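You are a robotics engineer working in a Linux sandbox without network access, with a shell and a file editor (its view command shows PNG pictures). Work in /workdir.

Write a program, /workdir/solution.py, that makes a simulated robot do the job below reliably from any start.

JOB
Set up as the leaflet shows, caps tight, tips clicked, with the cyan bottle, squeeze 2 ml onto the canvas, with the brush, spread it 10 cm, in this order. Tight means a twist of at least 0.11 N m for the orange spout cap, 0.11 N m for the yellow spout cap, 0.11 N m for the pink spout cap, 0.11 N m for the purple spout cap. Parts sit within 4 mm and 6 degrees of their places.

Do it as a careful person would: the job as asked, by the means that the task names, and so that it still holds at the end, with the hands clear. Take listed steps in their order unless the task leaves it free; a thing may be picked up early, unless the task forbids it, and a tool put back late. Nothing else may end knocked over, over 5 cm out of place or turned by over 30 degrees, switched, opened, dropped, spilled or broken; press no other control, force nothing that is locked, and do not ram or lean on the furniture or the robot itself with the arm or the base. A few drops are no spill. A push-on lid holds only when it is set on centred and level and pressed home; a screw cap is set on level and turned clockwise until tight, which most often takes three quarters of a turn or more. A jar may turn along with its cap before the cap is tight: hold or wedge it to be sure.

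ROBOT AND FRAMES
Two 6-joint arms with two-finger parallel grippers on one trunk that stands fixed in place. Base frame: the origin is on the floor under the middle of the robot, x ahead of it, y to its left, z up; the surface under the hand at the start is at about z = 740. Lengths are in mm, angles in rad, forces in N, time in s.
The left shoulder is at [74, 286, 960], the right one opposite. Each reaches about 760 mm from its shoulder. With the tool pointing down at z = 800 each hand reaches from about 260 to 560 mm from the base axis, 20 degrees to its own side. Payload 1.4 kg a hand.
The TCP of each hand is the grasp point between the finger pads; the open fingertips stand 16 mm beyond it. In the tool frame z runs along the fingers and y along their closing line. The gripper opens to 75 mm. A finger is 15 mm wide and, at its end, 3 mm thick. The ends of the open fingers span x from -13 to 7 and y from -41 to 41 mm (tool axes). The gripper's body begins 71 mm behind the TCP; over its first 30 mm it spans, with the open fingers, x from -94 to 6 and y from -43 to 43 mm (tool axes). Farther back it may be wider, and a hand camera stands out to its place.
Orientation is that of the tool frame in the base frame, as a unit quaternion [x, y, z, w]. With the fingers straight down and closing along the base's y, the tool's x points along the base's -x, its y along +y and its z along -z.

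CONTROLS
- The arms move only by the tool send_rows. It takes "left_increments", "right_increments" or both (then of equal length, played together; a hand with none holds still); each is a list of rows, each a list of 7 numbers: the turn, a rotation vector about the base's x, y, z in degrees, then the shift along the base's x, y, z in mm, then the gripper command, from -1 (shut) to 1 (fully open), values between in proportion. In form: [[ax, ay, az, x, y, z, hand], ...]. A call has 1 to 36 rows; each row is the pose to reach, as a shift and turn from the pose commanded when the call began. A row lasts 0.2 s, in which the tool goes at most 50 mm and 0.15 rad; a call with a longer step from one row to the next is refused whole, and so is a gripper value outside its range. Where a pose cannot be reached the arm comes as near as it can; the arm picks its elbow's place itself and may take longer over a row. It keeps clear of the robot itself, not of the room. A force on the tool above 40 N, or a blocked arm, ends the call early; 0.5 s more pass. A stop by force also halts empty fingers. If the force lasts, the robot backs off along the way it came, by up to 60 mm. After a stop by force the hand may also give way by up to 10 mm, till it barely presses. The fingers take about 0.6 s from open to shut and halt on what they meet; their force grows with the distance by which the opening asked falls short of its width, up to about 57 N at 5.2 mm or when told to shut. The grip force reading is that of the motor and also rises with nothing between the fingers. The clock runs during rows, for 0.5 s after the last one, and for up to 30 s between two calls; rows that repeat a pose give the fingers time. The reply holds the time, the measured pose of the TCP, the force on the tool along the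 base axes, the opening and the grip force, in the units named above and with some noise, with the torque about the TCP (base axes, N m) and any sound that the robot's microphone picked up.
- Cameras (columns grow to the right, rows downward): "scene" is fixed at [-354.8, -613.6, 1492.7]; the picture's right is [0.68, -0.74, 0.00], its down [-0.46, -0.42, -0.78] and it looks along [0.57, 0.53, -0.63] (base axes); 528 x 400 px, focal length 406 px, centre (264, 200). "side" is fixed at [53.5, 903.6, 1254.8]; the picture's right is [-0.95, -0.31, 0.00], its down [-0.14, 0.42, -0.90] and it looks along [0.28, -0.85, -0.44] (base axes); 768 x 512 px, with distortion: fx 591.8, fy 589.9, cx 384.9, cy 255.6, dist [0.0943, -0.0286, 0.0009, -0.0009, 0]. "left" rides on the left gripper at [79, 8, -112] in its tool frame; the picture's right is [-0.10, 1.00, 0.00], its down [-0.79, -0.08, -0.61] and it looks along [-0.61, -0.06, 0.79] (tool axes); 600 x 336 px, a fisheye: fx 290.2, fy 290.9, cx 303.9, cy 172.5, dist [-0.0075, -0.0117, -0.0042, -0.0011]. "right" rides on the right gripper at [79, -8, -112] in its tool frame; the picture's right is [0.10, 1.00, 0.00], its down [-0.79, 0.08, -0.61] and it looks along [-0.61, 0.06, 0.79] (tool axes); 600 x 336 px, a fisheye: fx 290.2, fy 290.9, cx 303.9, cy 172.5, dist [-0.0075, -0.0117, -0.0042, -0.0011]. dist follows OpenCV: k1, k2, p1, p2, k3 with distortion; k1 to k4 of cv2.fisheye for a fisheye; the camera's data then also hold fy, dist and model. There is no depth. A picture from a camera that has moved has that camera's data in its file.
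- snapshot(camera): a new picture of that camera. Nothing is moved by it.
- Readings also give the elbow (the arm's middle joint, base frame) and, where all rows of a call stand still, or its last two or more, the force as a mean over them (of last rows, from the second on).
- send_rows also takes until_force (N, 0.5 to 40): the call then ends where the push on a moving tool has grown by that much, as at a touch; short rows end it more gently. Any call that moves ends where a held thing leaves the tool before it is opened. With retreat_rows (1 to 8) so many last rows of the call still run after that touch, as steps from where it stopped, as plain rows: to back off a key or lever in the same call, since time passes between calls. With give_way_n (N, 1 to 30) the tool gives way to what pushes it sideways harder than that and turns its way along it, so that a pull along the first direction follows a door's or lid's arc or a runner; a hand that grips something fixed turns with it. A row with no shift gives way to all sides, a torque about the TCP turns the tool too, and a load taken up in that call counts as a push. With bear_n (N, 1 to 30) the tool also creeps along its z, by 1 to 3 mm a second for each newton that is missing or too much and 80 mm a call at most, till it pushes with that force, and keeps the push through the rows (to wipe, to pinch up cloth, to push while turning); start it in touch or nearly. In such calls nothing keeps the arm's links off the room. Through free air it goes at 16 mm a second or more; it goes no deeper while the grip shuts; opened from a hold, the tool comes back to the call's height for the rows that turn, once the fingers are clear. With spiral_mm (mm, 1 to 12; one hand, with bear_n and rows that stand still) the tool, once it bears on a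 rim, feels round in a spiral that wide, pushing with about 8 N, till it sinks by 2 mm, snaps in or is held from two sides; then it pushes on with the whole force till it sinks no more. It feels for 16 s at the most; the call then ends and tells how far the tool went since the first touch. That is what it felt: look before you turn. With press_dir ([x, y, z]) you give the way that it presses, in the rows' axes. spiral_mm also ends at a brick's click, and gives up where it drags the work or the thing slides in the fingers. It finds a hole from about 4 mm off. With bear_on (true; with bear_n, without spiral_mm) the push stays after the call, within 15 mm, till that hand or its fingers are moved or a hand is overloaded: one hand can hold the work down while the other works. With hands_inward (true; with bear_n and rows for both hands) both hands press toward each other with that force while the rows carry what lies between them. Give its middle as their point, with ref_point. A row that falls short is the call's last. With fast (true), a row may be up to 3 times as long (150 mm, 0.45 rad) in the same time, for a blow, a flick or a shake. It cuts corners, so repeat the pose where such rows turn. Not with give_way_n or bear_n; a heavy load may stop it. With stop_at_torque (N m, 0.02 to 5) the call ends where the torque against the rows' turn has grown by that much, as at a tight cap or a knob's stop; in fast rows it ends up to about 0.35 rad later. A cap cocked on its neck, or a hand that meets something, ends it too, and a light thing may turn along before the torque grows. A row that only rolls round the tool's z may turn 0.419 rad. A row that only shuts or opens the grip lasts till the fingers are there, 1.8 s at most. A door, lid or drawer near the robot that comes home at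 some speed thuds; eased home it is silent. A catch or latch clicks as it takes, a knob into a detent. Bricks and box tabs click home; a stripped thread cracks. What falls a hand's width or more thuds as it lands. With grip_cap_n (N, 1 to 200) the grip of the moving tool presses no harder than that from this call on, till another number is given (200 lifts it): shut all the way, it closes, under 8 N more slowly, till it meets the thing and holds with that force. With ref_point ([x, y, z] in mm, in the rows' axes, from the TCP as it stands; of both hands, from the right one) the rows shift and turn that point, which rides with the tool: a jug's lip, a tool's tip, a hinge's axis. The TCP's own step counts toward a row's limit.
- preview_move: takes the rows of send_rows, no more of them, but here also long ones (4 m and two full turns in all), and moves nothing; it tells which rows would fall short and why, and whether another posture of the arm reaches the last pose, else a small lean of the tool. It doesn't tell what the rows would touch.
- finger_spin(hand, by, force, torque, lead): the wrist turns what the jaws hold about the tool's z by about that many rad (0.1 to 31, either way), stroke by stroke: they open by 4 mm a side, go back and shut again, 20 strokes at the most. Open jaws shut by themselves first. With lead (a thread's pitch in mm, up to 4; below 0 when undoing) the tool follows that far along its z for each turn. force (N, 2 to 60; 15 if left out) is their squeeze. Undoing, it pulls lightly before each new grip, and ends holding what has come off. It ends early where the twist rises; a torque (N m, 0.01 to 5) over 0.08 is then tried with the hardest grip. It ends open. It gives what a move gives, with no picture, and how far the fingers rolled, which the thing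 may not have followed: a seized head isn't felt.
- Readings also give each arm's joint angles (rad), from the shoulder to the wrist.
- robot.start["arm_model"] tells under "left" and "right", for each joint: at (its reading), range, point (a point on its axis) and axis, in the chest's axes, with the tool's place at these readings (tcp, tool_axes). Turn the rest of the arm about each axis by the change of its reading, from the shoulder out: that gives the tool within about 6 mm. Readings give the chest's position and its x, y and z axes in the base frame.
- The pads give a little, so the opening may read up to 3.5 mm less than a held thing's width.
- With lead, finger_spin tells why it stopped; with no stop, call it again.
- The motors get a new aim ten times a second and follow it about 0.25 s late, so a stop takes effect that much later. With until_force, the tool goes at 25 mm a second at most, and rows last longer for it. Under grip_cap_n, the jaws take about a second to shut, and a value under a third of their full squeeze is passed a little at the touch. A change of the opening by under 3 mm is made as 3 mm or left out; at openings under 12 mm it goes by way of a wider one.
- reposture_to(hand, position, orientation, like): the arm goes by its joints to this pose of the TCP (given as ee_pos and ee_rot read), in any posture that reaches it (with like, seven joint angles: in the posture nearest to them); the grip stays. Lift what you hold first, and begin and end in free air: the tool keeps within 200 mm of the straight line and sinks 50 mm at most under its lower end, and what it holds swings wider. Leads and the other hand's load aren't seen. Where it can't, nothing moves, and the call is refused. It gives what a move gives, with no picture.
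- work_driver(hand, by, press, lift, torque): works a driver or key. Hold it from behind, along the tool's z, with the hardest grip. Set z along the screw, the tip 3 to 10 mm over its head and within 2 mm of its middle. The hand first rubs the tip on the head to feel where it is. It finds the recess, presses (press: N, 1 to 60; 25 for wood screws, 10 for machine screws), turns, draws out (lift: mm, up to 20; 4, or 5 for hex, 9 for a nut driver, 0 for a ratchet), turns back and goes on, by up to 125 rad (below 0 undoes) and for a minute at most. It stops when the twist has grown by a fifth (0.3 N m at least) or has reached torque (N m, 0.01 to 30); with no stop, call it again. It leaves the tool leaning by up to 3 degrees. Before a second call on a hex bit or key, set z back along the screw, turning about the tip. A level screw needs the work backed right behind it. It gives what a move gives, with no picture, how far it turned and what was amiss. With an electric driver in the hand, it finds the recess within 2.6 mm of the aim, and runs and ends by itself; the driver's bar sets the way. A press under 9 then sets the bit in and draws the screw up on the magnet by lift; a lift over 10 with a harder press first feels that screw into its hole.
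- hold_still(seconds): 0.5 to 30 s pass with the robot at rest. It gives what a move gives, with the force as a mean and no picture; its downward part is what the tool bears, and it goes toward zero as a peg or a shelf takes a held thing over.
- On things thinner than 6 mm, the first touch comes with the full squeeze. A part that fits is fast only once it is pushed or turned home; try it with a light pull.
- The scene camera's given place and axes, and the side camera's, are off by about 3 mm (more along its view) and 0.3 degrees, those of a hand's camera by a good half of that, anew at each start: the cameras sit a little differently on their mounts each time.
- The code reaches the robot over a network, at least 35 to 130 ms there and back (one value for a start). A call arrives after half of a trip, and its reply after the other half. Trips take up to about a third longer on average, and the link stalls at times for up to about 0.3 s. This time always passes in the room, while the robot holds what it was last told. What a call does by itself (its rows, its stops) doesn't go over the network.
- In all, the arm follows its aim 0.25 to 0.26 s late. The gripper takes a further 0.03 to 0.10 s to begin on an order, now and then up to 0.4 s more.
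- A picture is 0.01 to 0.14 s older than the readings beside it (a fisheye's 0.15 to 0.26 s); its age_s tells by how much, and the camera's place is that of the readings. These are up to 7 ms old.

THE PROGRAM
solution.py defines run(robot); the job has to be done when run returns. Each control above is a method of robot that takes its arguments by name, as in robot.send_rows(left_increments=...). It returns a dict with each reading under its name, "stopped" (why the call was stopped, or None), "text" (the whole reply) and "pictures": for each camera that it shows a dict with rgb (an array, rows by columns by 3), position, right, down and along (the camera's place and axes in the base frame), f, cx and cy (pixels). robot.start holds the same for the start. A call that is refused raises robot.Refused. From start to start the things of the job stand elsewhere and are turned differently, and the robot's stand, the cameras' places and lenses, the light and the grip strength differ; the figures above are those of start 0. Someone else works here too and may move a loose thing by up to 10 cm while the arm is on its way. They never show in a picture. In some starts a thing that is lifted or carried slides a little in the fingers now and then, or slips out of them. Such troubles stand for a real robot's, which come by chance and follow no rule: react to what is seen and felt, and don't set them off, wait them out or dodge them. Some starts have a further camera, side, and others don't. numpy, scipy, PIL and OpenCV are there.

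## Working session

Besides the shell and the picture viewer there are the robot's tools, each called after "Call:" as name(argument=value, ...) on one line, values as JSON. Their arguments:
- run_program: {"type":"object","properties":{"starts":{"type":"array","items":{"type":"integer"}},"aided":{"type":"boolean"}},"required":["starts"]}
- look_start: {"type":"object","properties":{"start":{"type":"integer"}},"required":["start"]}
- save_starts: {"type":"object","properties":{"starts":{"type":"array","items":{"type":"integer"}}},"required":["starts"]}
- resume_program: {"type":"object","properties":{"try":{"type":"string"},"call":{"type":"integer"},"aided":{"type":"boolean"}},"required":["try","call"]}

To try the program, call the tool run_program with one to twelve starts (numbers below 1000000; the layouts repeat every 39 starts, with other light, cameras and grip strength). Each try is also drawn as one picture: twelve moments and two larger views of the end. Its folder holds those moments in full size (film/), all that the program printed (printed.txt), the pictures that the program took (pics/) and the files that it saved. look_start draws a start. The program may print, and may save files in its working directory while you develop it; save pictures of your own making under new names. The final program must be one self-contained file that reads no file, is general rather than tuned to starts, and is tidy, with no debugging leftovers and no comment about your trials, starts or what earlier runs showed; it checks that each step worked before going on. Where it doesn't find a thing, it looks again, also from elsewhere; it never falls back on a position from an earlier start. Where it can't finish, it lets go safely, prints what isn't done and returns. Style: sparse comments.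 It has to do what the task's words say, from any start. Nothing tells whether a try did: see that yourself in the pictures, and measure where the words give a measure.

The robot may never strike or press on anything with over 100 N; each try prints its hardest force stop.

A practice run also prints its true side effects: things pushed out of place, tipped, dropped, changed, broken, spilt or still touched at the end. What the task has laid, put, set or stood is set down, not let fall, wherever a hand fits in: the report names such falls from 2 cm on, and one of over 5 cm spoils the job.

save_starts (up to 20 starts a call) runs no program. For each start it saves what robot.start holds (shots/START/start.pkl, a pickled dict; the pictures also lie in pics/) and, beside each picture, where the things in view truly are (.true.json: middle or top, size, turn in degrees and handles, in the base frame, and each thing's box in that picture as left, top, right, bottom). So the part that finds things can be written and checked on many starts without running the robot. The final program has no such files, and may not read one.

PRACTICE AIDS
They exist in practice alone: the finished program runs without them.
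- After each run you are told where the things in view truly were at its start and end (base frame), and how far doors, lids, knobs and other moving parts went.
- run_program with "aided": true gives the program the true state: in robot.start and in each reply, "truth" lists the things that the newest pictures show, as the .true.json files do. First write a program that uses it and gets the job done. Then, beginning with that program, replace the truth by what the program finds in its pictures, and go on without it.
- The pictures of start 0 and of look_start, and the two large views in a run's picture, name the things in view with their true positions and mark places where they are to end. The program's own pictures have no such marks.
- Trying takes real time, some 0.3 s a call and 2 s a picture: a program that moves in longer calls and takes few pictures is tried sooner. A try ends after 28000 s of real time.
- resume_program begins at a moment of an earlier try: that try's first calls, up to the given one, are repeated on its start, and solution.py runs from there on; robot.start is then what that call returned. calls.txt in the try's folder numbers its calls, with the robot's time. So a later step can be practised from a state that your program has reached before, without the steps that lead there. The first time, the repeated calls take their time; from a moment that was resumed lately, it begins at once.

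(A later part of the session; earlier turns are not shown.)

```bash
cd /workdir/w; cat src/c_things.py src/d_arm.py
```

```text
# ---------------------------------------------------------------- things

class Piece:
    """A convex body. Its paint names the layer that shows its outline; an inlay is a mark on another piece."""

    def __init__(self, points, paint=None, inlay=False):
        self.points, self.paint, self.inlay = np.asarray(points, float), paint, inlay
        self.planes = np.unique(ConvexHull(self.points).equations.round(5), axis=0)


def drum(low, low_radius, high, high_radius, paint=None, inlay=False):
    angle = np.arange(24) * np.pi / 12
    rings = [np.c_[r * np.cos(angle), r * np.sin(angle), np.full(24, z)] for z, r in ((low, low_radius), (high, high_radius))]
    return Piece(np.vstack(rings), paint, inlay)


def block(xs, ys, zs, paint=None):
    return Piece(grid(*(np.linspace(a, b, 2 + int(abs(b - a) // 40)) for a, b in (xs, ys)), zs), paint)


def oval_bar(sections, paint):
    angle = np.arange(12) * np.pi / 6
    return Piece(np.vstack([np.c_[np.full(12, x), wide * np.cos(angle), 7.5 + thick * np.sin(angle)]
                            for x, wide, thick in sections]), paint)


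def pieces_of(kind, paint):
    """A thing's origin is under its middle; that of the brush is under its neck, with x toward the bristles."""
    if kind == "riser":
        body = Piece(np.vstack([grid((-h, h), (-h, h), [z]) for h, z in ((21.75, 5.7), (17.1, 55), (17.05, 59.2), (16, 60))]), paint)
        foot = np.vstack([grid((h - 9.4, h), (h - 9.4, h), [z]) for h, z in ((22.3, 0.9), (21.75, 5.7))])
        return [body] + [Piece(foot * (x, y, 1), paint) for x, y in grid((1, -1), (1, -1))]
    if kind == "bottle":
        return [drum(2.1, 21.9, 81.2, 21.9, paint), drum(81.2, 21.9, 90.8, 14.4, paint), drum(90.8, 14.4, 94.4, 14.2, paint),
                drum(94.4, 11.8, 110, 11.8), drum(109.5, 9.3, 110, 9.3, paint, True)]
    if kind == "cap":
        return [drum(0.2, 16, 15.3, 16, paint), drum(15.3, 7.4, 29.3, 6.2, paint), drum(29.3, 3.3, 38.3, 2.9, paint),
                drum(38.3, 2.9, 40, 1.6, paint)]
    if kind == "tip":
        return [drum(0.2, 6.2, 15.5, 6.4, paint), drum(15.5, 6.4, 18.5, 4.3, paint)]
    if kind == "cup":
        return [drum(0, 20, 59.5, 25), drum(59.3, 23.5, 59.9, 23.5, paint, True)]
    if kind == "squeeze bottle":
        return [drum(0, 21, 84, 21, paint), drum(84, 21, 110, 19), drum(110, 16, 128, 16), drum(128, 4.5, 158, 2)]
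    if kind == "canvas":
        return [block((-63.1, 63.1), (-126.6, 126.6), (-0.5, 17.6), paint)]
    if kind == "brush":
        return [oval_bar([(-88, 4, 3), (-84, 8.5, 5), (-74, 11, 6), (-55, 12.2, 6.5), (-35, 11.2, 6.3), (0, 8.2, 5.5)], paint),
                oval_bar([(0, 8.2, 5.5), (34, 18.5, 6.5)], paint), oval_bar([(34, 20, 7.5), (70, 20, 7.5)], "yellow"),
                block((70, 122), (-19.5, 19.5), (2, 13))]
    if kind == "stand":
        return [block((-45, 45), (53, 75), (0, 50)), block((-45, 45), (-75, -53), (0, 50)), block((-28, 28), (-53, 53), (0, 8))]
    return [block((-87, 167), (-175, 175), (TABLE, MAT)), block((95, 167), (-175, 175), (MAT, RACK_TOP))]


class Thing:
    """A part of the kit. It rides on its carrier (the tray, a hand or another thing), if it has one."""

    def __init__(self, name, kind, paint=None, pieces=None):
        self.name, self.kind, self.paint = name, kind, paint
        self.pieces = pieces or pieces_of(kind, paint)
        self.points = np.vstack([piece.points for piece in self.pieces])
        self.middle = (self.points.min(0) + self.points.max(0)) / 2
        self.radius = norm(self.points - self.middle).max()
        self.carrier, self.local, self.doubt, self.home = None, None, None, None
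        self.level = TABLE + 50 * (kind == "canvas")
        self.fold = {"riser": 4, "canvas": 1, "brush": 1}.get(kind, 36)
        self.convincing = 0.3 if kind == "cup" else 0.45
        self.lost = True

    @property
    def pose(self):
        return self.local if self.carrier is None or self.local is None else self.carrier.pose @ self.local

    def put(self, pose, carrier=None):
        self.carrier, self.local = carrier, pose if carrier is None else inverse(carrier.pose) @ pose

    def rides_on(self, other):
        return self.carrier is other or isinstance(self.carrier, Thing) and self.carrier.rides_on(other)

    def hulls(self):
        return [apply(self.pose, piece.points) for piece in self.pieces]

    def balls(self):
        """Rows of centre and radius that roughly fill the thing."""
        low, high = self.points.min(0), self.points.max(0)
        counts = (high - low) // 44 * 2 + 1 + 2 * (np.arange(3) == 2)
        centres = low + (grid(*map(np.arange, counts)) + 0.5) / counts * (high - low)
        return np.c_[centres, np.maximum(-self.distance(centres, np.eye(4)), 0) + 6]

    def distance(self, points, pose=None):
        """How far points lie outside the thing; too little near its corners, and only rough when far."""
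        local = apply(inverse(self.pose if pose is None else pose), points)
        distance = norm(local - np.clip(local, self.points.min(0), self.points.max(0)))
        near = distance < 60
        inside = np.min([(local[near] @ piece.planes[:, :3].T + piece.planes[:, 3]).max(-1) for piece in self.pieces], 0)
        distance[near] = np.where(distance[near] > 0, np.maximum(inside, distance[near]), inside)
        return distance


def pierces(piece, eye, targets, grow, beyond):
    """Whether the rays from the eye to the targets (and on past them, with `beyond`) pass through a piece."""
    height = piece.planes[:, :3] @ eye + piece.planes[:, 3] - grow
    rate = (targets - eye) @ piece.planes[:, :3].T + 1e-12
    enter = np.where(rate < 0, -height / rate, 0.0).max(1)
    return (enter < np.where(rate > 0, -height / rate, np.inf).min(1)) & ((enter < 1) | beyond)


def outline(view, thing, pose, others=(), spacing=2.5):
    """Visible stretches of a thing's painted outline: (paint, points, outward normals, depth of paint) for each."""
    eye = apply(inverse(pose), view.eye)[0]
    distance = norm(thing.middle - eye)
    ahead = (thing.middle - eye) / distance
    across = np.linalg.svd(ahead[None])[2][1:]
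    pixel = distance / view.focal[0]
    near = []
    for other in others:
        there = inverse(other.pose) @ pose
        offset = apply(inverse(there), other.middle)[0] - eye
        if other is not thing and norm(np.cross(offset, ahead)) < other.radius + thing.radius * max(offset @ ahead / distance, 1):
            near += [(piece, there, piece.paint) for piece in other.pieces if not piece.inlay]
    stretches = []
    for piece in thing.pieces:
        depth = (piece.points - eye) @ ahead
        if piece.paint is None or depth.min() < 10 or piece.inlay and eye[2] - piece.points[0, 2] < 0.3 * distance:
            continue
        flat = ((piece.points - eye) @ across.T / depth[:, None] * distance).astype(np.float32)
        order = cv2.convexHull(flat, returnPoints=False)[:, 0]
        corners, loop = piece.points[np.r_[order, order[0]]], flat[np.r_[order, order[0]]]
        length = np.r_[0, np.cumsum(norm(np.diff(loop, axis=0)))]
        count = int(np.clip(length[-1] / pixel / spacing, 24 if thing.kind == "tip" and length[-1] > 50 else 8, 80))
        at = (np.arange(count) + 0.5) / count * length[-1]
        points = np.stack([np.interp(at, length, c) for c in corners.T], 1)
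        normals = np.cross(np.diff(corners, axis=0)[np.searchsorted(length, at) - 1], points - eye)
        normals *= np.sign((normals * (points - piece.points.mean(0))).sum(1))[:, None] / (norm(normals)[:, None] + 1e-9)
        outside = points + normals * pixel * 1.5
        shown = view.sees(apply(pose, outside)) & view.sees(apply(pose, points - normals * pixel * 1.5))
        for other in thing.pieces:
            if other is not piece and not other.inlay and not piece.inlay:
                shown &= ~pierces(other, eye, outside, 0.0, True)
        for other, there, paint in near:
            shown &= ~pierces(other, apply(there, eye)[0], apply(there, points + (eye - points) * 4 / distance),
                              0.5 * pixel, paint == piece.paint)
        if shown.any():
            width = 2 * cv2.contourArea(loop) / length[-1]
            stretches.append((piece.paint, points[shown], normals[shown], np.clip(0.35 * width, 1.5 * pixel, 12 * pixel)))
    return stretches


def contrast(view, stretches, poses):
    """The summed step of paint across an outline at each pose, and the number of its points."""
    total, count = np.zeros(poses.shape[:-2]), 0
    for paint, points, normals, depth in stretches:
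        pairs = view.project(apply(poses, np.vstack([points - normals * depth, points + normals * depth * 0.8])))
        inner, outer = np.split(view.sample(view.layer(paint), pairs), 2, -1)
        total, count = total + (inner - outer).sum(-1), count + len(points)
    return total, count


def likeness(thing, pose, views, others):
    """How well the pictures show a thing at a pose (up to 1), and on how many outline points that rests."""
    scores = np.array([contrast(view, outline(view, thing, pose, others), pose) for view in views], float)
    return scores[:, 0].sum() / max(scores[:, 1].sum(), 1), scores[:, 1].sum()


def thing_edges(view, thing, pose, others, reach):
    found = []
    for paint, points, normals, _ in outline(view, thing, pose, others):
        pixels = view.project(apply(pose, points))
        outward = view.project(apply(pose, points + normals)) - pixels
        outward /= norm(outward)[:, None] + 1e-9
        steps, share, clear = view.profiles(view.layer(paint), pixels, outward, reach + 2.5)
        if reach > 2.5 and paint != "hollow":
            offset, height, good = peaks(-ndimage.gaussian_filter1d(share, 2.0, order=1)[:, 4:-4], steps[4:-4])
            good &= height > 0.06
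        else:
            tint = view.profiles(view.tint(paint), pixels, outward, reach + 2.5)[1]
            offset, height, good = peaks(-ndimage.gaussian_filter1d(tint, 1.5, order=1)[:, 4:-4], steps[4:-4])
            good &= (share[:, :6].max(1) - share[:, -4:].min(1) > (0.1 if paint == "hollow" else 0.45))
        good &= clear[np.arange(len(good)), np.searchsorted(steps, offset + 1.5)]
        found.append(np.c_[points, pixels + (offset[:, None] + 0.35) * outward, outward][good])
    return np.vstack(found + [np.zeros((0, 7))])


def adjust(things, guesses, doubt, views, others, reaches=(6, 3, 2)):
    """Fits things and cameras together to the outlines in the views.

    The doubt covers the steps of the things, then those of the cameras. Gives all these poses and their covariance.
    """
    guesses = np.array([*guesses, *(view.pose for view in views)])
    steps, poses, covariance = np.zeros(len(doubt)), guesses, doubt
    for reach in reaches:
        sightings = [(i, j, view, thing_edges(view, thing, view.pose @ inverse(poses[j]) @ poses[i], others, reach))
                     for i, thing in enumerate(things) for j, view in enumerate(views, len(things))]
        for _ in range(3):
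            curvature, pull = np.zeros_like(doubt), np.zeros_like(steps)
            for i, j, view, edges in sightings:
                if len(edges) < 4:
                    continue
                pixels = view.project(apply(nudged(poses[i], PROBES), edges[:, :3]), poses[j])
                residuals = ((pixels - edges[:, 3:5]) * edges[:, 5:]).sum(-1)
                slope = np.zeros((len(edges), len(poses), 6))
                slope[:, i] = (residuals[1:] - residuals[0]).T / PROBES.sum(0)
                slope[:, j] = -slope[:, i] @ lever(poses[i, :3, 3] - poses[j, :3, 3])
                slope = slope.reshape(len(edges), -1)
                # Blur and shading grow and shift a whole outline by a part of a pixel.
                common = np.c_[np.full(len(edges), 0.35), 0.2 * edges[:, 5:]]
                noise = np.diag(0.7 ** 2 / robust(residuals[0], 0.35 * reach)) + common @ common.T
                weighted = np.linalg.solve(noise, slope).T
                curvature, pull = curvature + weighted @ slope, pull + weighted @ residuals[0]
            covariance = np.linalg.solve(np.eye(len(doubt)) + doubt @ curvature, doubt)
            steps = covariance @ (curvature @ steps - pull)
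            poses = nudged(guesses, steps.reshape(-1, 6))
    return poses, covariance


def fit_thing(thing, guess, doubt, views, others, reaches=(6, 3, 2)):
    """Refines one thing's pose; gives it with its covariance."""
    poses, covariance = adjust([thing], [guess], block_diag(doubt, *(view.doubt for view in views)), views, others, reaches)
    return poses[0], covariance[:6, :6]


def track(thing, doubt, views, others):
    """Searches widely around a thing's pose; gives the best one with its covariance."""
    outlines = [outline(view, thing, thing.pose, others, 5.0) for view in views]

    def score(steps):
        parts = [contrast(view, stretches, nudged(thing.pose, steps)) for view, stretches in zip(views, outlines)]
        return sum(total for total, _ in parts) / (3 + sum(count for _, count in parts))

    return fit_thing(thing, nudged(thing.pose, search(score, doubt, 400, 6)), doubt, views, others)


def resting(thing, slide):
    """The doubt of a thing that stands on a known level."""
    return spread((slide, slide, 0.3), (0.05, 0.05, 0.01 if thing.fold > 4 else 2 * slide))


HEADINGS = {"riser": np.arange(0, 90, 15), "canvas": np.arange(-30, 31, 6), "brush": np.arange(0, 360, 10)}


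def candidates(thing, view, level, others):
    """Places where a blob of the thing's paint might be the thing, as (place, radius of doubt)."""
    mask = (view.layer(thing.paint) > 0.6) & (view.clear > 0)
    mask &= view.silhouette([hull for other in others if other is not thing
                             and (other.paint == thing.paint or other.kind not in ("riser", "bottle", "cap", "tip"))
                             for hull in other.hulls()], 2) == 0
    mask = cv2.morphologyEx(mask.astype(np.uint8), cv2.MORPH_OPEN, np.ones((2, 2), np.uint8))
    painted = np.vstack([piece.points for piece in thing.pieces if piece.paint == thing.paint])
    _, _, stats, centres = cv2.connectedComponentsWithStats(mask)
    for area, centre in zip(stats[1:, 4], centres[1:]):
        place = view.on_level(centre, level + (painted[:, 2].min() + painted[:, 2].max()) / 2)
        if area >= 10 and norm(place - view.eye) < 900:
            pixels = view.project(painted + (place[0], place[1], level))
            ratio = area / max(cv2.contourArea(cv2.convexHull(pixels.astype(np.float32))), 1.0)
            if 0.2 < ratio < 3.5:
                yield place, 5 + thing.radius * (0.5 if 0.6 < ratio < 1.3 else 0.9)


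def find(thing, views, level, others, allowed):
    """The best sighting of a thing that stands on a level, as (likeness, pose, covariance); None if there is none."""
    best, tried, steps = None, [], grid(*[np.linspace(-1, 1, 15)] * 2)
    for view in views:
        for place, radius in candidates(thing, view, level, others):
            if not allowed(place) or any(norm(place[:2] - old) < 0.5 * thing.radius for old in tried):
                continue
            options = []
            for angle in HEADINGS.get(thing.kind, [0]):
                pose = shift(place[0], place[1], level) @ turn("z", angle * DEG)
                poses = shift(*(steps * radius).T) @ pose
                total, count = contrast(view, outline(view, thing, pose, others, 5.0), poses)
                options.append((total.max() / (count + 3), poses[total.argmax()]))
            score, pose = max(options, key=lambda option: option[0])
            if score < 0.25:
                continue
            pose = fit_thing(thing, pose, resting(thing, 10.0), [view], others, reaches=(8, 4))[0]
            pose, covariance = fit_thing(thing, pose, resting(thing, 10.0), views, others)
            score, count = likeness(thing, pose, views, others)
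            if score > 0.3:
                tried.append(pose[:2, 3])
            score *= count / (count + 5)
            if allowed(pose[:3, 3]) and (best is None or score > best[0]):
                best = score, pose, covariance
    return best


# ---------------------------------------------------------------- moving an arm

STIFFNESS = np.array([80.0, 80.0, 80.0, 10.0, 10.0, 10.0])
FRICTION = np.array([4.5, 11.0, -11.0, 9.0, -5.0, 4.5]) * 1e-3
FINGER_BALLS = np.array([(3.5, 1.5, 14.5, 2), (-4, 1.5, 12.5, 2), (2.5, 2.5, 3, 3), (-12, 2.5, 1, 3), (1.5, 4, -11, 5),
                         (-10, 4, -11, 5), (-22, 3, -12, 5), (-2, 8, -28, 10), (-28, 5, -28, 9), (-7, 13, -50, 16),
                         (-35, 10, -52, 16), (-7, 13, -64, 16), (-55, 10, -64, 18)], float)
HAND_BALLS = np.vstack([np.c_[grid((-12, -44, -76), (-26, 0, 26), [-86]), np.full(9, 23)],
                        [(-44, 0, -115, 36), (-44, 0, -150, 38), (8, 0, -113, 13), (32, 0, -113, 12), (56, 0, -113, 12)]])


def ramp(length, stride):
    """Shares of a way for successive rows, easing in and out."""
    count = max(int(np.ceil(length / stride)), 1)
    speeds = np.r_[0.5, np.ones(count - 1), 0.5] if count < 3 else np.r_[0.35, 0.7, np.ones(count - 2), 0.65, 0.3]
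    return np.cumsum(speeds) / speeds.sum()


class Arm:
    """One arm. Its joints are springs with friction, so a force is made by aiming them past their goals."""

    def __init__(self, robot, calibration, side):
        self.robot, self.calibration, self.side = robot, calibration, side
        self.read(robot.start)
        self.goal, self.aim, self.opening = self.q, self.q, self.gap
        self.drift, self.trim, self.bias, self.bare_bias = np.zeros((4, 6))
        self.force = np.zeros(3)
        self.held, self.grasp, self.held_gap, self.heard = None, None, 0.0, ""

    def read(self, reply):
        pose = rigid(reply[self.side + "_ee_pos"], Rotation.from_quat(reply[self.side + "_ee_rot"]).as_matrix())
        self.q = solve_joints(inverse(FEET[self.side]) @ pose)
        self.gap, self.squeeze = reply[self.side + "_finger_gap"], reply[self.side + "_grip_force"]

    @property
    def pose(self):
        return self.calibration.tool(self.side, self.q, self.drift, self.trim)

    @property
    def target(self):
        return self.calibration.tool(self.side, self.goal, self.drift, self.trim)

    def motors(self, poses):
        return self.calibration.motors(self.side, poses, self.drift, self.trim)

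    def fingers(self):
        """The fingers as a thing that hides others; they are as dark as a hollow."""
        fingers = Thing("fingers", "fingers", pieces=[Piece(hull, "hollow") for hull in finger_hulls(self.gap)])
        fingers.put(self.pose)
        return fingers

    def balls(self, q, gap, load=True):
        """Centres and radii of balls that cover the fingers, the hand, what it holds, and the arm."""
        frames = links(q + self.calibration.joint_error(self.side, q, 0.0) + self.trim)
        shoulder, elbow, pitch, yaw, tool = (self.calibration.foot(self.side) @ frame for frame in frames)
        finger = FINGER_BALLS + (0, gap / 2, 0, 0)
        hand = np.vstack([np.stack([finger, finger * (1, -1, 1, 1)], 1).reshape(-1, 4), HAND_BALLS,
                          np.r_[self.calibration.mount(self.side)[:3, 3], 18]])
        if load and self.held is not None:
            filling = self.held.balls()
            hand = np.vstack([hand, np.c_[apply(self.held.local, filling[:, :3]), filling[:, 3]]])
        centres = [apply(tool, hand[:, :3]), apply(yaw, [(0, 0, 0), (0, 0, 35)]),
                   apply(pitch, [(0, 0, 0)]), apply(elbow @ turn("y", q[..., 2] - np.pi / 2), grid((0, 60, 120, 180), [0], [50])),
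                   apply(shoulder @ turn("y", q[..., 1]), grid([0], [0], (140, 200, 264)))]
        return np.concatenate(centres, -2), np.r_[hand[:, 3], np.full(10, 45.0)]

    def windup(self, q, force):
        """How far the aims must lead the joints for the tool to exert a force."""
        places = links(q[..., None, :] + np.vstack([np.zeros(6), np.eye(6) * 1e-5]))[-1][..., :3, 3]
        return ((places[..., 1:, :] - places[..., :1, :]) * force[..., None, :]).sum(-1) / 1e-2 / STIFFNESS

    def play(self, path, opening=None, force=None, rest=0, shake=0.0, **options):
        """Goes through joint angles, one set a row; tells whether it got through.

        Opening and force may be given for each row; a single force is built up evenly on the way.
        """
        path, force = np.array(path), self.force if force is None else np.asarray(force, float)
        if joint_room(path).min() < min(joint_room(self.goal), 0) - 0.01:
            raise Failed("a place is out of reach")
        forces = force if force.ndim > 1 else np.linspace(self.force, force, len(path) + 1)[1:]
        openings = np.broadcast_to(self.opening if opening is None else opening, len(path))
        rows = np.c_[path + self.windup(path, forces) + self.bias + shake, openings]
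        for q in path:
            self.drift, self.goal = np.clip(self.drift + (q - self.goal) / 0.0016, -1, 1), q
        self.force = forces[-1]
        return self.send(np.vstack([rows] + [rows[-1]] * rest), **options)

    def send(self, wanted, **options):
        """Sends rows of joint aims and opening, split where a step is too long."""
        rows, last = [], self.aim
        for aim, opening in zip(np.clip(wanted[:, :6], JOINT_LOW - 0.03, JOINT_HIGH + 0.03), wanted[:, 6]):
            step = difference(*links(np.array([aim, last]))[-1])
            count = 1 + int(max(norm(step[:3]) / 47, norm(step[3:]) / 0.14))
            rows += [np.r_[between, opening] for between in np.linspace(last, aim, count + 1)[1:]]
            last = aim
        self.heard = ""
        through = all(self.call(part, **options) for part in np.array_split(np.array(rows), 1 + (len(rows) - 1) // 36))
        if not through:
            # A stop resets the robot's aim; the arm shows the new one once it is shaken to rest.
            self.goal, self.aim, self.force = self.q, self.q + self.bias, np.zeros(3)
            shake = np.outer(np.r_[np.linspace(2.3, 0.5, 8) * (-1) ** np.arange(8), 0], FRICTION)
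            self.call(np.c_[self.aim + shake, np.full(len(shake), 0 if self.held else self.gap + 4)])
            self.goal, self.aim = self.q, self.q + self.bias
        if self.held and self.gap < 0.6 * self.held_gap:
            thing, pose = self.held, self.held.pose
            self.forget(shift(*pose[:2, 3], thing.level) @ turn("z", heading(pose)))
            thing.lost = True
            raise Failed(f"the {thing.name} slipped from the fingers")
        return through

    def call(self, rows, **options):
        steps = difference(links(rows[:, :6])[-1], links(self.aim)[-1])
        increments = np.c_[steps[:, 3:] / DEG, steps[:, :3], np.clip(rows[:, 6] / 37.5 - 1, -1, 1)]
        reply = self.robot.send_rows(**{self.side + "_increments": increments.tolist()}, **options)
        self.read(reply)
        self.aim, self.opening = rows[-1, :6], rows[-1, 6]
        self.heard += " ".join(line for line in reply["text"].splitlines() if line.startswith("heard"))
        DEV.sent(self, reply, options)  # dev
        return not reply["stopped"]

    def follow(self, corners, stride=36.0, **options):
        """Goes straight in joint space from corner to corner."""
        corners = np.vstack([self.goal, corners])
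        length = np.r_[0, np.cumsum(joint_way(corners[:-1], corners[1:]) + 1e-6)]
        at = ramp(length[-1], stride) * length[-1]
        return self.play(np.stack([np.interp(at, length, c) for c in corners.T], 1), **options)

    def glide(self, pose, stride=12.0, **options):
        """Goes straight to a pose."""
        step = difference(pose, self.target)
        shares = ramp(max(norm(step[:3]), 250 * norm(step[3:])), stride)
        return self.play(self.motors(nudged(self.target, shares[:, None] * step)), **options)

    def wiggle(self, path, amplitudes):
        """Goes along a path with a shake that takes the friction out of the joints."""
        shake = np.outer(np.r_[amplitudes * (-1) ** np.arange(len(path)), 0], FRICTION)
        through = self.play(np.vstack([path, path[-1]]), shake=shake)
        self.drift = np.zeros(6)
        return through

    def settle(self, pose):
        """Comes to rest at a near pose, and learns from the miss."""
        self.drift = np.zeros(6)
        want = self.motors(pose)
        lead = int(joint_way(self.goal, want) / 10)
        path = np.vstack([np.linspace(self.goal, want, lead + 2)[1:], np.tile(want, (10, 1))])
        if self.wiggle(path, np.r_[np.zeros(lead), np.linspace(2.3, 0.5, 11)]):
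            miss = difference(pose, self.pose)
            DEV.note("settle", miss * (1, 1, 1, 1000, 1000, 1000))  # dev
            if norm(miss[:3]) < 20:
                self.bias = self.bias + np.interp(norm(miss[:2]), (0.8, 2.5), (0.3, 0.8)) * (want - self.q)

    def take(self, thing, local):
        thing.carrier, thing.local = self, local
        self.held, self.grasp, self.held_gap, self.bare_bias = thing, local, self.gap, self.bias

    def forget(self, pose, carrier=None):
        """Notes that the held thing is now at a pose of its own."""
        self.held.put(pose, carrier)
        self.held.doubt = resting(self.held, 2.0)
        self.held, self.bias = None, self.bare_bias

    def grip(self, opening, squeeze=None):
        return self.send(np.r_[self.aim, opening][None], **({} if squeeze is None else {"grip_cap_n": squeeze}))


def joint_way(a, b):
    """About how far the hand goes between two sets of joint angles."""
    return norm((a - b) * (450, 400, 350, 330, 330, 300))
```

```bash
cd /workdir/w; cat src/e_world.py
```

```text
# ---------------------------------------------------------------- what is known of the room

PARKED = {"left": np.array([0.35, 0.0, 1.6, 1.25, 0.0, 0.0]), "right": np.array([-0.15, 0.0, 1.6, 1.25, 0.0, 0.0])}
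SURVEY = {"left": [(290, 90, 960, -35, -5), (290, 240, 960, -20, -8), (280, 380, 960, 10, -8), (420, 250, 960, -60, 25),
                   (380, 160, 940, -10, 15)],
          "right": [(290, -90, 975, 35, -3), (280, -270, 975, 20, -5), (270, -400, 975, -10, -5), (440, -320, 975, 0, 12),
                    (430, -230, 975, 65, 25), (400, -160, 975, 10, 15)]}


def postures():
    """Many tool poses from the arm's foot, from which to choose one to look from."""
    q = np.random.default_rng(2).uniform((-1.3, -0.6, 0.6, -0.6, -1.1, -1.6), (1.3, 1.3, 2.4, 1.45, 1.1, 1.6), (150000, 6))
    tools = links(q[joint_room(q) > 0.06])[-1]
    return tools[(tools[:, 0, 3] > 130) & (np.abs(tools[:, 2, 3] - 50) < 150) & (tools[:, 2, 2] < -0.3)]


POSTURES = postures()


def crowding(clearance):
    return np.where(clearance > 0, (7 / (np.abs(clearance) + 1.5)) ** 2, np.inf)


class World:
    """The arms, the things, and the ways of looking at them and of moving among them."""

    def __init__(self, robot):
        self.robot, self.calibration = robot, Calibration()
        self.arms = [Arm(robot, self.calibration, side) for side in FEET]
        self.tray = Thing("tray", "tray")
        self.tray.put(self.calibration.tray())
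        self.canvas, self.brush = Thing("canvas", "canvas", "marble"), Thing("brush", "brush", "orange")
        self.cyan, self.cup = Thing("cyan bottle", "squeeze bottle", "teal"), Thing("drip cup", "cup", "hollow")
        self.risers = [Thing("riser", "riser", "sky") for _ in FRAMES]
        self.bottles, self.caps, self.tips = ([Thing(f"{colour} {kind}", kind, colour) for colour in COLOURS]
                                              for kind in ("bottle", "cap", "tip"))
        self.things = [self.canvas, self.brush, *self.risers, self.cyan, *self.bottles, self.cup, *self.caps, *self.tips]
        self.fixtures = [self.tray]
        self.plate = Thing("base plate", "room", pieces=[block((-90, 172), (-445, 445), (790, 862))])
        self.plate.put(np.eye(4))
        self.room = [self.plate]
        self.white, self.deepest = {}, 155.0

    def other(self, arm):
        return self.arms[arm is self.arms[0]]

    def solids(self, *without):
        return [thing for thing in self.fixtures + self.things if thing.local is not None
                and not any(thing is left or thing.rides_on(left) for left in without)]

    def standing(self, *without):
        """What may hide a thing in a picture."""
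        return ([thing for thing in self.solids(*without) if thing in self.fixtures or not thing.lost]
                + [arm.fingers() for arm in self.arms])

    def on_table(self, place):
        x, y = apply(inverse(self.tray.pose), place)[0, :2]
        return -215 < x < 340 and abs(y) < 700 and not (-80 < x < 175 and abs(y) < 170)

    # Looking

    def look(self, arm):
        """Takes a picture and learns from the tray in it where the camera is."""
        picture = self.robot.snapshot(camera=arm.side)["pictures"][arm.side]
        arm.q = solve_joints(inverse(FEET[arm.side]) @ View.stated_pose(picture) @ inverse(MOUNTS[arm.side]))
        view = View(picture, *self.calibration.expect(arm.side, arm.q, arm.drift))
        view.arm, view.q, view.drift = arm, arm.q, arm.drift
        view.clear &= 1 - view.silhouette(finger_hulls(arm.gap), 3, self.calibration.mount(arm.side))
        centres, radii = (rows[2 * len(FINGER_BALLS):] for rows in self.other(arm).balls(self.other(arm).q, 0, False))
        for pixel, size in zip(view.project(centres), radii / norm(centres - view.eye) * view.focal[0]):
            cv2.circle(view.clear, tuple(map(int, pixel)), int(1.1 * size) + 2, 0, -1)
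        view.white = self.white.get(arm.side, view.white)
        view.placed = self.place_view(view)
        if view.placed:
            arm.trim = self.calibration.trim(arm.side, arm.q, arm.drift, view.pose)
            if arm.side not in self.white and view.balance(apply(self.tray.pose, BARE_TABLE)):
                self.white[arm.side] = view.white
        else:
            view.pose = arm.pose @ self.calibration.mount(arm.side)
            view.doubt = spread(0.7, 0.15)
        DEV.viewed(self, view)  # dev
        return view

    def place_view(self, view):
        """Fits a view to the tray, which may have slid; tells whether that worked."""
        calibration, tray, state = self.calibration, self.tray.pose, (view.arm.side, view.q, view.drift)
        hidden = view.silhouette([hull for thing in self.solids() + [self.other(view.arm).fingers()]
                                  if thing is not self.tray and norm(thing.pose[:2, 3] - view.eye[:2]) < 700 for hull in thing.hulls()], 2)
        saved = calibration.covariance.copy()
        best = None
        for slide in (0, 4, 50):
            calibration.loosen_tray(slide, slide / 5)
            view.pose, view.doubt = calibration.expect(*state)
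            vague = view.doubt.diagonal()[:3].max() > 3 ** 2 or view.doubt.diagonal()[3:].max() > (0.7 * DEG) ** 2
            start = None
            if view.doubt.diagonal()[:3].max() > 12 ** 2 or view.doubt.diagonal()[3:].max() > (1.2 * DEG) ** 2:
                start = nudged(view.pose, search(lambda x: tray_match(view, tray, nudged(view.pose, x), hidden), view.doubt))
            fit = fit_camera(view, tray, start, hidden, (8, 5, 3, 2) if vague else (5, 3, 2))
            if fit is None:
                break
            step = difference(fit[0], view.pose)
            surprise = step @ np.linalg.solve(view.doubt, step)
            DEV.note("tray", slide, fit[3], surprise, step * (1, 1, 1, 57.3, 57.3, 57.3))  # dev
            if fit[3] > (0.7 if slide > 10 else 0.55) and surprise < 25:
                best = fit
                break
        if best is None:
            calibration.covariance = saved
            view.pose, view.doubt = calibration.expect(*state)
            return False
        view.doubt = np.linalg.inv(np.linalg.inv(view.doubt) + best[1]) + spread(0.15, 0.03)
        view.pose = calibration.learn(*state, *best[:3])
        self.tray.put(calibration.tray())
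        return True

    def seek(self, thing, views, within=np.inf):
        """Searches the views for a thing, near its last place if asked; tells whether it was found."""
        others = self.standing(thing)

        def allowed(place):
            return (self.on_table(place) and (thing.local is None or norm(place - thing.pose[:3, 3]) < within)
                    and all(other.distance(place[None] + (0, 0, 8))[0] > 4 for other in others))

        found = find(thing, views, thing.level, others, allowed)
        DEV.note("seek", thing.name, found and (round(float(found[0]), 2), found[1][:3, 3]))  # dev
        if found is None or found[0] < thing.convincing:
            return False
        thing.put(found[1])
        thing.doubt, thing.lost = found[2], False
        return True

    def refit(self, thing, view, slide=4.0, wide=False):
        """Measures a standing thing anew. Gives None if it is out of sight, else whether it is there."""
        others = self.standing(thing)
        doubt = resting(thing, slide)
        pose, doubt = track(thing, doubt, [view], others) if wide else fit_thing(thing, thing.pose, doubt, [view], others)
        score, count = likeness(thing, pose, [view], others)
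        DEV.note("refit", thing.name, score, count, difference(pose, thing.pose) * (1, 1, 1, 57.3, 57.3, 57.3), np.sqrt(doubt.diagonal()[:2]))  # dev
        if count < 10:
            return None
        if score < thing.convincing:
            return False
        thing.put(pose, thing.carrier)
        thing.doubt, thing.lost = doubt, False
        return True

    def gauge(self, doubts, views):
        """Measures things together with the cameras; each has its own doubt against what carries it."""
        things = list(doubts)
        owners = things + [view.arm for view in views]
        poses = [thing.pose for thing in things] + [view.pose for view in views]
        chain = np.eye(6 * len(owners)).reshape(len(owners), 6, -1)
        for i, thing in enumerate(things):
            if thing.carrier in owners:
                j = owners.index(thing.carrier)
                chain[i] += lever(poses[i][:3, 3] - poses[j][:3, 3]) @ chain[j]
                if j >= len(things):
                    poses[i] = poses[j] @ inverse(self.calibration.mount(thing.carrier.side)) @ thing.local
        chain = chain.reshape(6 * len(owners), -1)
        doubt = chain @ block_diag(*doubts.values(), *(view.doubt for view in views)) @ chain.T
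        found, covariance = adjust(things, poses[:len(things)], doubt, views, self.standing())
        for i, owner in enumerate(owners): DEV.note("   gauge", getattr(owner, "name", None) or owner.side, difference(found[i], poses[i]) * D6, np.sqrt(covariance.diagonal()[6 * i:6 * i + 6]) * D6)  # dev
        for view, pose in zip(views, found[len(things):]):
            view.pose, view.arm.trim = pose, self.calibration.trim(view.arm.side, view.q, view.drift, pose)
        for thing, pose in zip(things, found):
            thing.put(pose, thing.carrier)
        for view in views: DEV.draw(self, view, "gauge", things)  # dev

    def look_both(self, arm):
        """A view from the other hand and one from this one, both placed against the tray as it is now."""
        first, tray = self.look(self.other(arm)), self.tray.pose
        second = self.look(arm)
        if first.placed:
            first.pose = self.tray.pose @ inverse(tray) @ first.pose
        return [first, second]

    def review(self, view):
        """Checks the loose things in a view and follows those that have been moved."""
        for thing in self.things:
            if thing.carrier is None and not thing.lost and norm(thing.pose[:3, 3] - view.eye) < 480:
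                score, count = likeness(thing, thing.pose, [view], self.standing(thing))
                if count >= 16 and score < 0.6 * thing.convincing and self.refit(thing, view) is False:
                    thing.lost = True
        for thing in self.things:
            if thing.lost:
                self.seek(thing, [view], 140)

    def viewpoints(self, arm, middle, without, floor, across=False, margin=0.0):
        """Joint angles from which the hand's camera has a free sight of a place, the best first.

        It looks from above, or else across the other camera's line of sight. With a margin, that much around
        the place must be clear of the other hand and of its load.
        """
        partner, mount = self.other(arm), self.calibration.mount(arm.side)
        tools = np.vstack([arm.target[None], self.calibration.foot(arm.side) @ POSTURES])
        x, y, z = apply(inverse(tools @ mount), middle)[:, 0].T
        good = (np.abs(x) < 0.8 * z) & (y > -0.42 * z) & (y * z < 0.6 * x ** 2 - 0.25 * z ** 2) & (z > 170)
        good &= tools[:, 2, 3] > floor
        q, eyes, aside = arm.motors(tools[good]), (tools[good] @ mount)[:, :3, 3], (x / z)[good]
        reach = norm(eyes - middle)
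        rays = (middle - eyes) / reach[:, None]
        way = joint_way(q, arm.goal)
        cost = reach / 100 + np.abs(aside) + way / 400 + (way > 5) + 0.25 * (q[:, 4:] ** 2).sum(1)
        if across:
            sight = middle - (partner.pose @ self.calibration.mount(partner.side))[:3, 3]
            cost += 2.5 / (norm(np.cross(rays, sight / norm(sight))) + 0.01) + 4 * (rays[:, 2] + 0.5) ** 2
        else:
            cost += 4 * (1 + rays[:, 2])
        centres, radii = partner.balls(partner.q, partner.gap, margin > 0)
        along = (centres - middle) @ rays.T
        gaps = np.sqrt(np.maximum(norm(centres - middle)[:, None] ** 2 - np.minimum(along, 0) ** 2, 0)) - radii[:, None]
        cost += np.interp(gaps.min(0), (-3, 4 + margin, 12 + margin), (6, 1, 0))
        best = np.argsort(np.where(joint_room(q) > 0.03, cost, np.inf))[:400]
        q, eyes, cost = q[best], eyes[best], cost[best]
        rays, reach = rays[best], reach[best]  # dev
        for other in self.solids(*self.arms, *without):
            for piece in other.pieces:
                cost += 5 * pierces(piece, apply(inverse(other.pose), middle)[0], apply(inverse(other.pose), eyes), 4.0, False)
        roomy = self.clearance(arm, q, 30, partner=across or partner.held is not None) > 20 if len(q) else []
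        DEV.note("   viewpoints", arm.side, across, len(q), np.sum(roomy), np.sort(cost[roomy])[:3], rays[roomy][cost[roomy].argmin()] if np.any(roomy) else "", reach[roomy][cost[roomy].argmin()] if np.any(roomy) else "")  # dev
        return q[roomy][np.argsort(cost[roomy])]

    def nearest(self, place):
        return min(self.arms, key=lambda arm: norm(FEET[arm.side][:3, 3] - place))

    def look_at(self, place, without=(), floor=TABLE + 185):
        """Looks at a place from above with a free hand, the nearer if it can; gives None if neither can."""
        for arm in self.nearest(place), self.other(self.nearest(place)):
            for choice in self.viewpoints(arm, place, without, floor)[:1] if arm.held is None else ():
                self.travel(arm, choice, 10)
                view = self.look(arm)
                self.review(view)
                return view
        return None

    def inspect(self, thing, slide=4.0):
        """Looks at a thing from above and measures it; tells whether it is there."""
        view = self.look_at(apply(thing.pose, thing.middle)[0], (thing,), thing.level + 185)
        there = None if view is None else self.refit(thing, view, slide)
        thing.lost = thing.lost if there is None else not there
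        return not thing.lost

    def hunt(self, thing, looks=30):
        """Looks for a lost thing, first around its last place and then all over the table."""
        places = apply(self.tray.pose, grid(np.arange(-170, 300, 90), np.arange(-630, 631, 90), [TABLE]))
        last = self.tray.pose[:3, 3] + (0, -250, TABLE) if thing.local is None else thing.pose[:3, 3]
        places = np.vstack([last, places[np.argsort(norm(places - last))]])
        for _ in range(looks):
            if len(places) == 0:
                break
            view = self.look_at(places[0] + (0, 0, 10), (thing,), TABLE + 210)
            places = places[1:]
            if view is not None:
                if (not thing.lost or self.seek(thing, [view])) and self.inspect(thing):
                    self.furnish()
                    return True
                hidden = view.silhouette([hull for other in self.standing(thing, self.tray) for hull in other.hulls()], 4)
                seen = view.sees(places) & (view.sample(hidden, view.project(places), False) == 0) if len(places) else []
                places = places[~(seen & (norm(places - view.eye) < 340))] if len(places) else places
        return False

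    def locate(self, thing, accuracy=2.0):
        """Makes sure of a loose thing's place, and looks for others that have gone missing."""
        for other in self.things:
            if other.lost and other.local is not None and other is not thing and not self.hunt(other, 4):
                other.local = None
        if not thing.lost and thing.doubt[:2, :2].trace() > accuracy ** 2:
            self.inspect(thing)
        if thing.lost and not self.hunt(thing):
            raise Failed(f"the {thing.name} was not found")

    def watch(self, worker, middle, without, across=True, margin=0.0):
        """Brings the free hand's camera to where it sees what the working hand does at a place."""
        arm = self.other(worker)
        for choice in self.viewpoints(arm, middle, without, TABLE + 130, across, margin)[:60:20]:
            corners = self.route(arm, choice, arm.gap)[1] if joint_way(arm.goal, choice) > 5 else ()
            if corners is not None:
                if len(corners):
                    self.go(arm, corners, 10)
                return True
        return False

    def survey(self):
        """Calibrates both hands on the tray and finds the things."""
        views = []
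        for arm in self.arms:
            self.go(arm, PARKED[arm.side], 10, 0)
        for swing in 0, 15, -15:
            for arm in self.arms:
                if arm.side not in self.white:
                    for x, y, z, azimuth, tilt in SURVEY[arm.side]:
                        self.go(arm, arm.motors(hand_pose((x, y, z), (azimuth + swing) * DEG, (tilt + abs(swing) / 2) * DEG)))
                        views.append(self.look(arm))
                    self.go(arm, PARKED[arm.side], rest=0)
        if len(self.white) < 2:
            raise Failed("the tray was not found")
        for view in views:
            view.white, view.cache = self.white[view.arm.side], {}
            view.placed = view.placed or self.place_view(view)
        for view in views:
            view.pose, view.doubt = self.calibration.expect(view.arm.side, view.q, view.drift)
            fit = fit_camera(view, self.tray.pose)
            if fit is not None and fit[3] > 0.55:
                view.pose = fit[0]
        for thing in self.things:
            self.seek(thing, views)
        self.furnish()
        DEV.surveyed(self, views)  # dev

    def furnish(self):
        """Adds the canvas's stand, the wall and the room that the leaflet may take."""
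        tray = self.tray.pose
        self.deepest = max([apply(inverse(tray), thing.pose[:3, 3])[0, 0] for thing in self.things if not thing.lost] + [self.deepest])
        wedges = [Piece([(x + dx, y, TABLE + z) for y in ys for dx, z in ((0, 0), (125, 280), (300, 0), (300, 280))])
                  for x, ys in ((183, (-190, 300)), (self.deepest + 35, (-360, -190)))]
        behind = Thing("leaflet", "room", pieces=wedges + [block((-300, 500), (-800, -720), (TABLE, 1400))])
        behind.put(tray)
        self.room = [self.plate, behind]
        if not self.canvas.lost and len(self.fixtures) == 1:
            stand = Thing("stand", "stand")
            stand.put(self.canvas.pose @ shift(0, 0, -50))
            self.fixtures = [self.tray, stand]

    # Moving

    def clearance(self, arm, q, gap, without=(), load=True, partner=True):
        """The least distance between the arm and the room, for each set of joint angles."""
        centres, radii = arm.balls(q, gap, load)
        above = centres[..., 2] - radii - TABLE
        # The fingertips may go right down to the table.
        above[..., :8] += 12
        least = above.min(-1)
        low, high = centres.min((0, 1)) - 90, centres.max((0, 1)) + 90
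        for thing in self.solids(arm, *without) + self.room:
            middle = apply(thing.pose, thing.middle)[0]
            if norm(middle - np.clip(middle, low, high)) < thing.radius:
                least = np.minimum(least, (thing.distance(centres) - radii).min(-1))
        if partner:
            there, sizes = self.other(arm).balls(self.other(arm).q, self.other(arm).gap)
            apart = cdist(centres.reshape(-1, 3), there[18:]) - sizes[18:]
            least = np.minimum(least, (apart.min(1).reshape(centres.shape[:2]) - radii).min(-1) - 30)
        return least

    def route(self, arm, goal, gap):
        """A short and roomy way in joint space: its cost beyond that of the straight way, and its corners."""
        ends = np.array([arm.goal, goal])
        poses = self.calibration.tool(arm.side, ends)
        upright = arm.held is not None and lean(poses @ arm.held.local).max() < 8 * DEG
        inward = (FEET[arm.side][:3, 3] - poses[:, :3, 3]) * (1, 1, 0)
        inward /= norm(inward)[:, None]
        rng = np.random.default_rng(1)
        lifts = grid((0, 35, 80, 130), (0, 35, 80, 130))
        plain = np.zeros((len(lifts), 2, 3))
        plain[..., 2] = lifts
        varied = rng.uniform(0, 120, (40, 2, 1)) * inward + rng.uniform((-25, -25, 20), (25, 25, 220), (40, 2, 3))
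        best = np.inf, None
        for offsets in (plain, varied):
            vias = np.clip(arm.motors(shift(*np.moveaxis(offsets, -1, 0)) @ poses), JOINT_LOW + 0.02, JOINT_HIGH - 0.02)
            for pair in vias:
                corners = np.vstack([ends[0], pair, ends[1]])
                length = np.r_[0, np.cumsum(joint_way(corners[:-1], corners[1:]) + 1e-6)]
                if length[-1] / 100 > best[0]:
                    continue
                at = np.linspace(0, length[-1], 3 + int(length[-1] / 22))[1:-1]
                q = np.stack([np.interp(at, length, c) for c in corners.T], 1)
                allowance = np.clip(18 - 0.3 * np.minimum(at, length[-1] - at), 0, None)
                cost = length[-1] / 100 + 3 * crowding(self.clearance(arm, q, gap) - 10 + allowance).max()
                if upright:
                    cost += (lean(self.calibration.tool(arm.side, q) @ arm.held.local).max() / (14 * DEG)) ** 4
                if cost < best[0]:
                    best = cost, corners[1:]
            if best[0] < joint_way(*ends) / 100 + 4:
                break
        return best[0] - joint_way(*ends) / 100, best[1]

    def travel(self, arm, goal, opening=None, insist=True, rest=1):
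        """Takes an arm to joint angles. With `insist`, the other arm is parked if it is in the way."""
        if joint_way(arm.goal, goal) < 5:
            return
        other, gap = self.other(arm), max(arm.gap, opening or 0)
        insist = insist and other.held is None and joint_way(other.goal, PARKED[other.side]) > 20
        crowded = insist and self.clearance(arm, goal[None], gap, [self.tray, *self.things])[0] < 25
        cost, corners = (np.inf, None) if crowded else self.route(arm, goal, gap)
        if insist and cost > 6:
            self.travel(other, PARKED[other.side], insist=False, rest=0)
            cost, corners = self.route(arm, goal, gap)
        if corners is None:
            raise Failed("no free way for the arm")
        self.go(arm, corners, opening, rest)

    def go(self, arm, corners, opening=None, rest=1):
        arm.trim = np.zeros(6)
        if not arm.follow(corners, 40.0 if arm.held is None else 30.0, opening=opening, rest=rest):
            raise Failed("the arm was stopped on its way")
```

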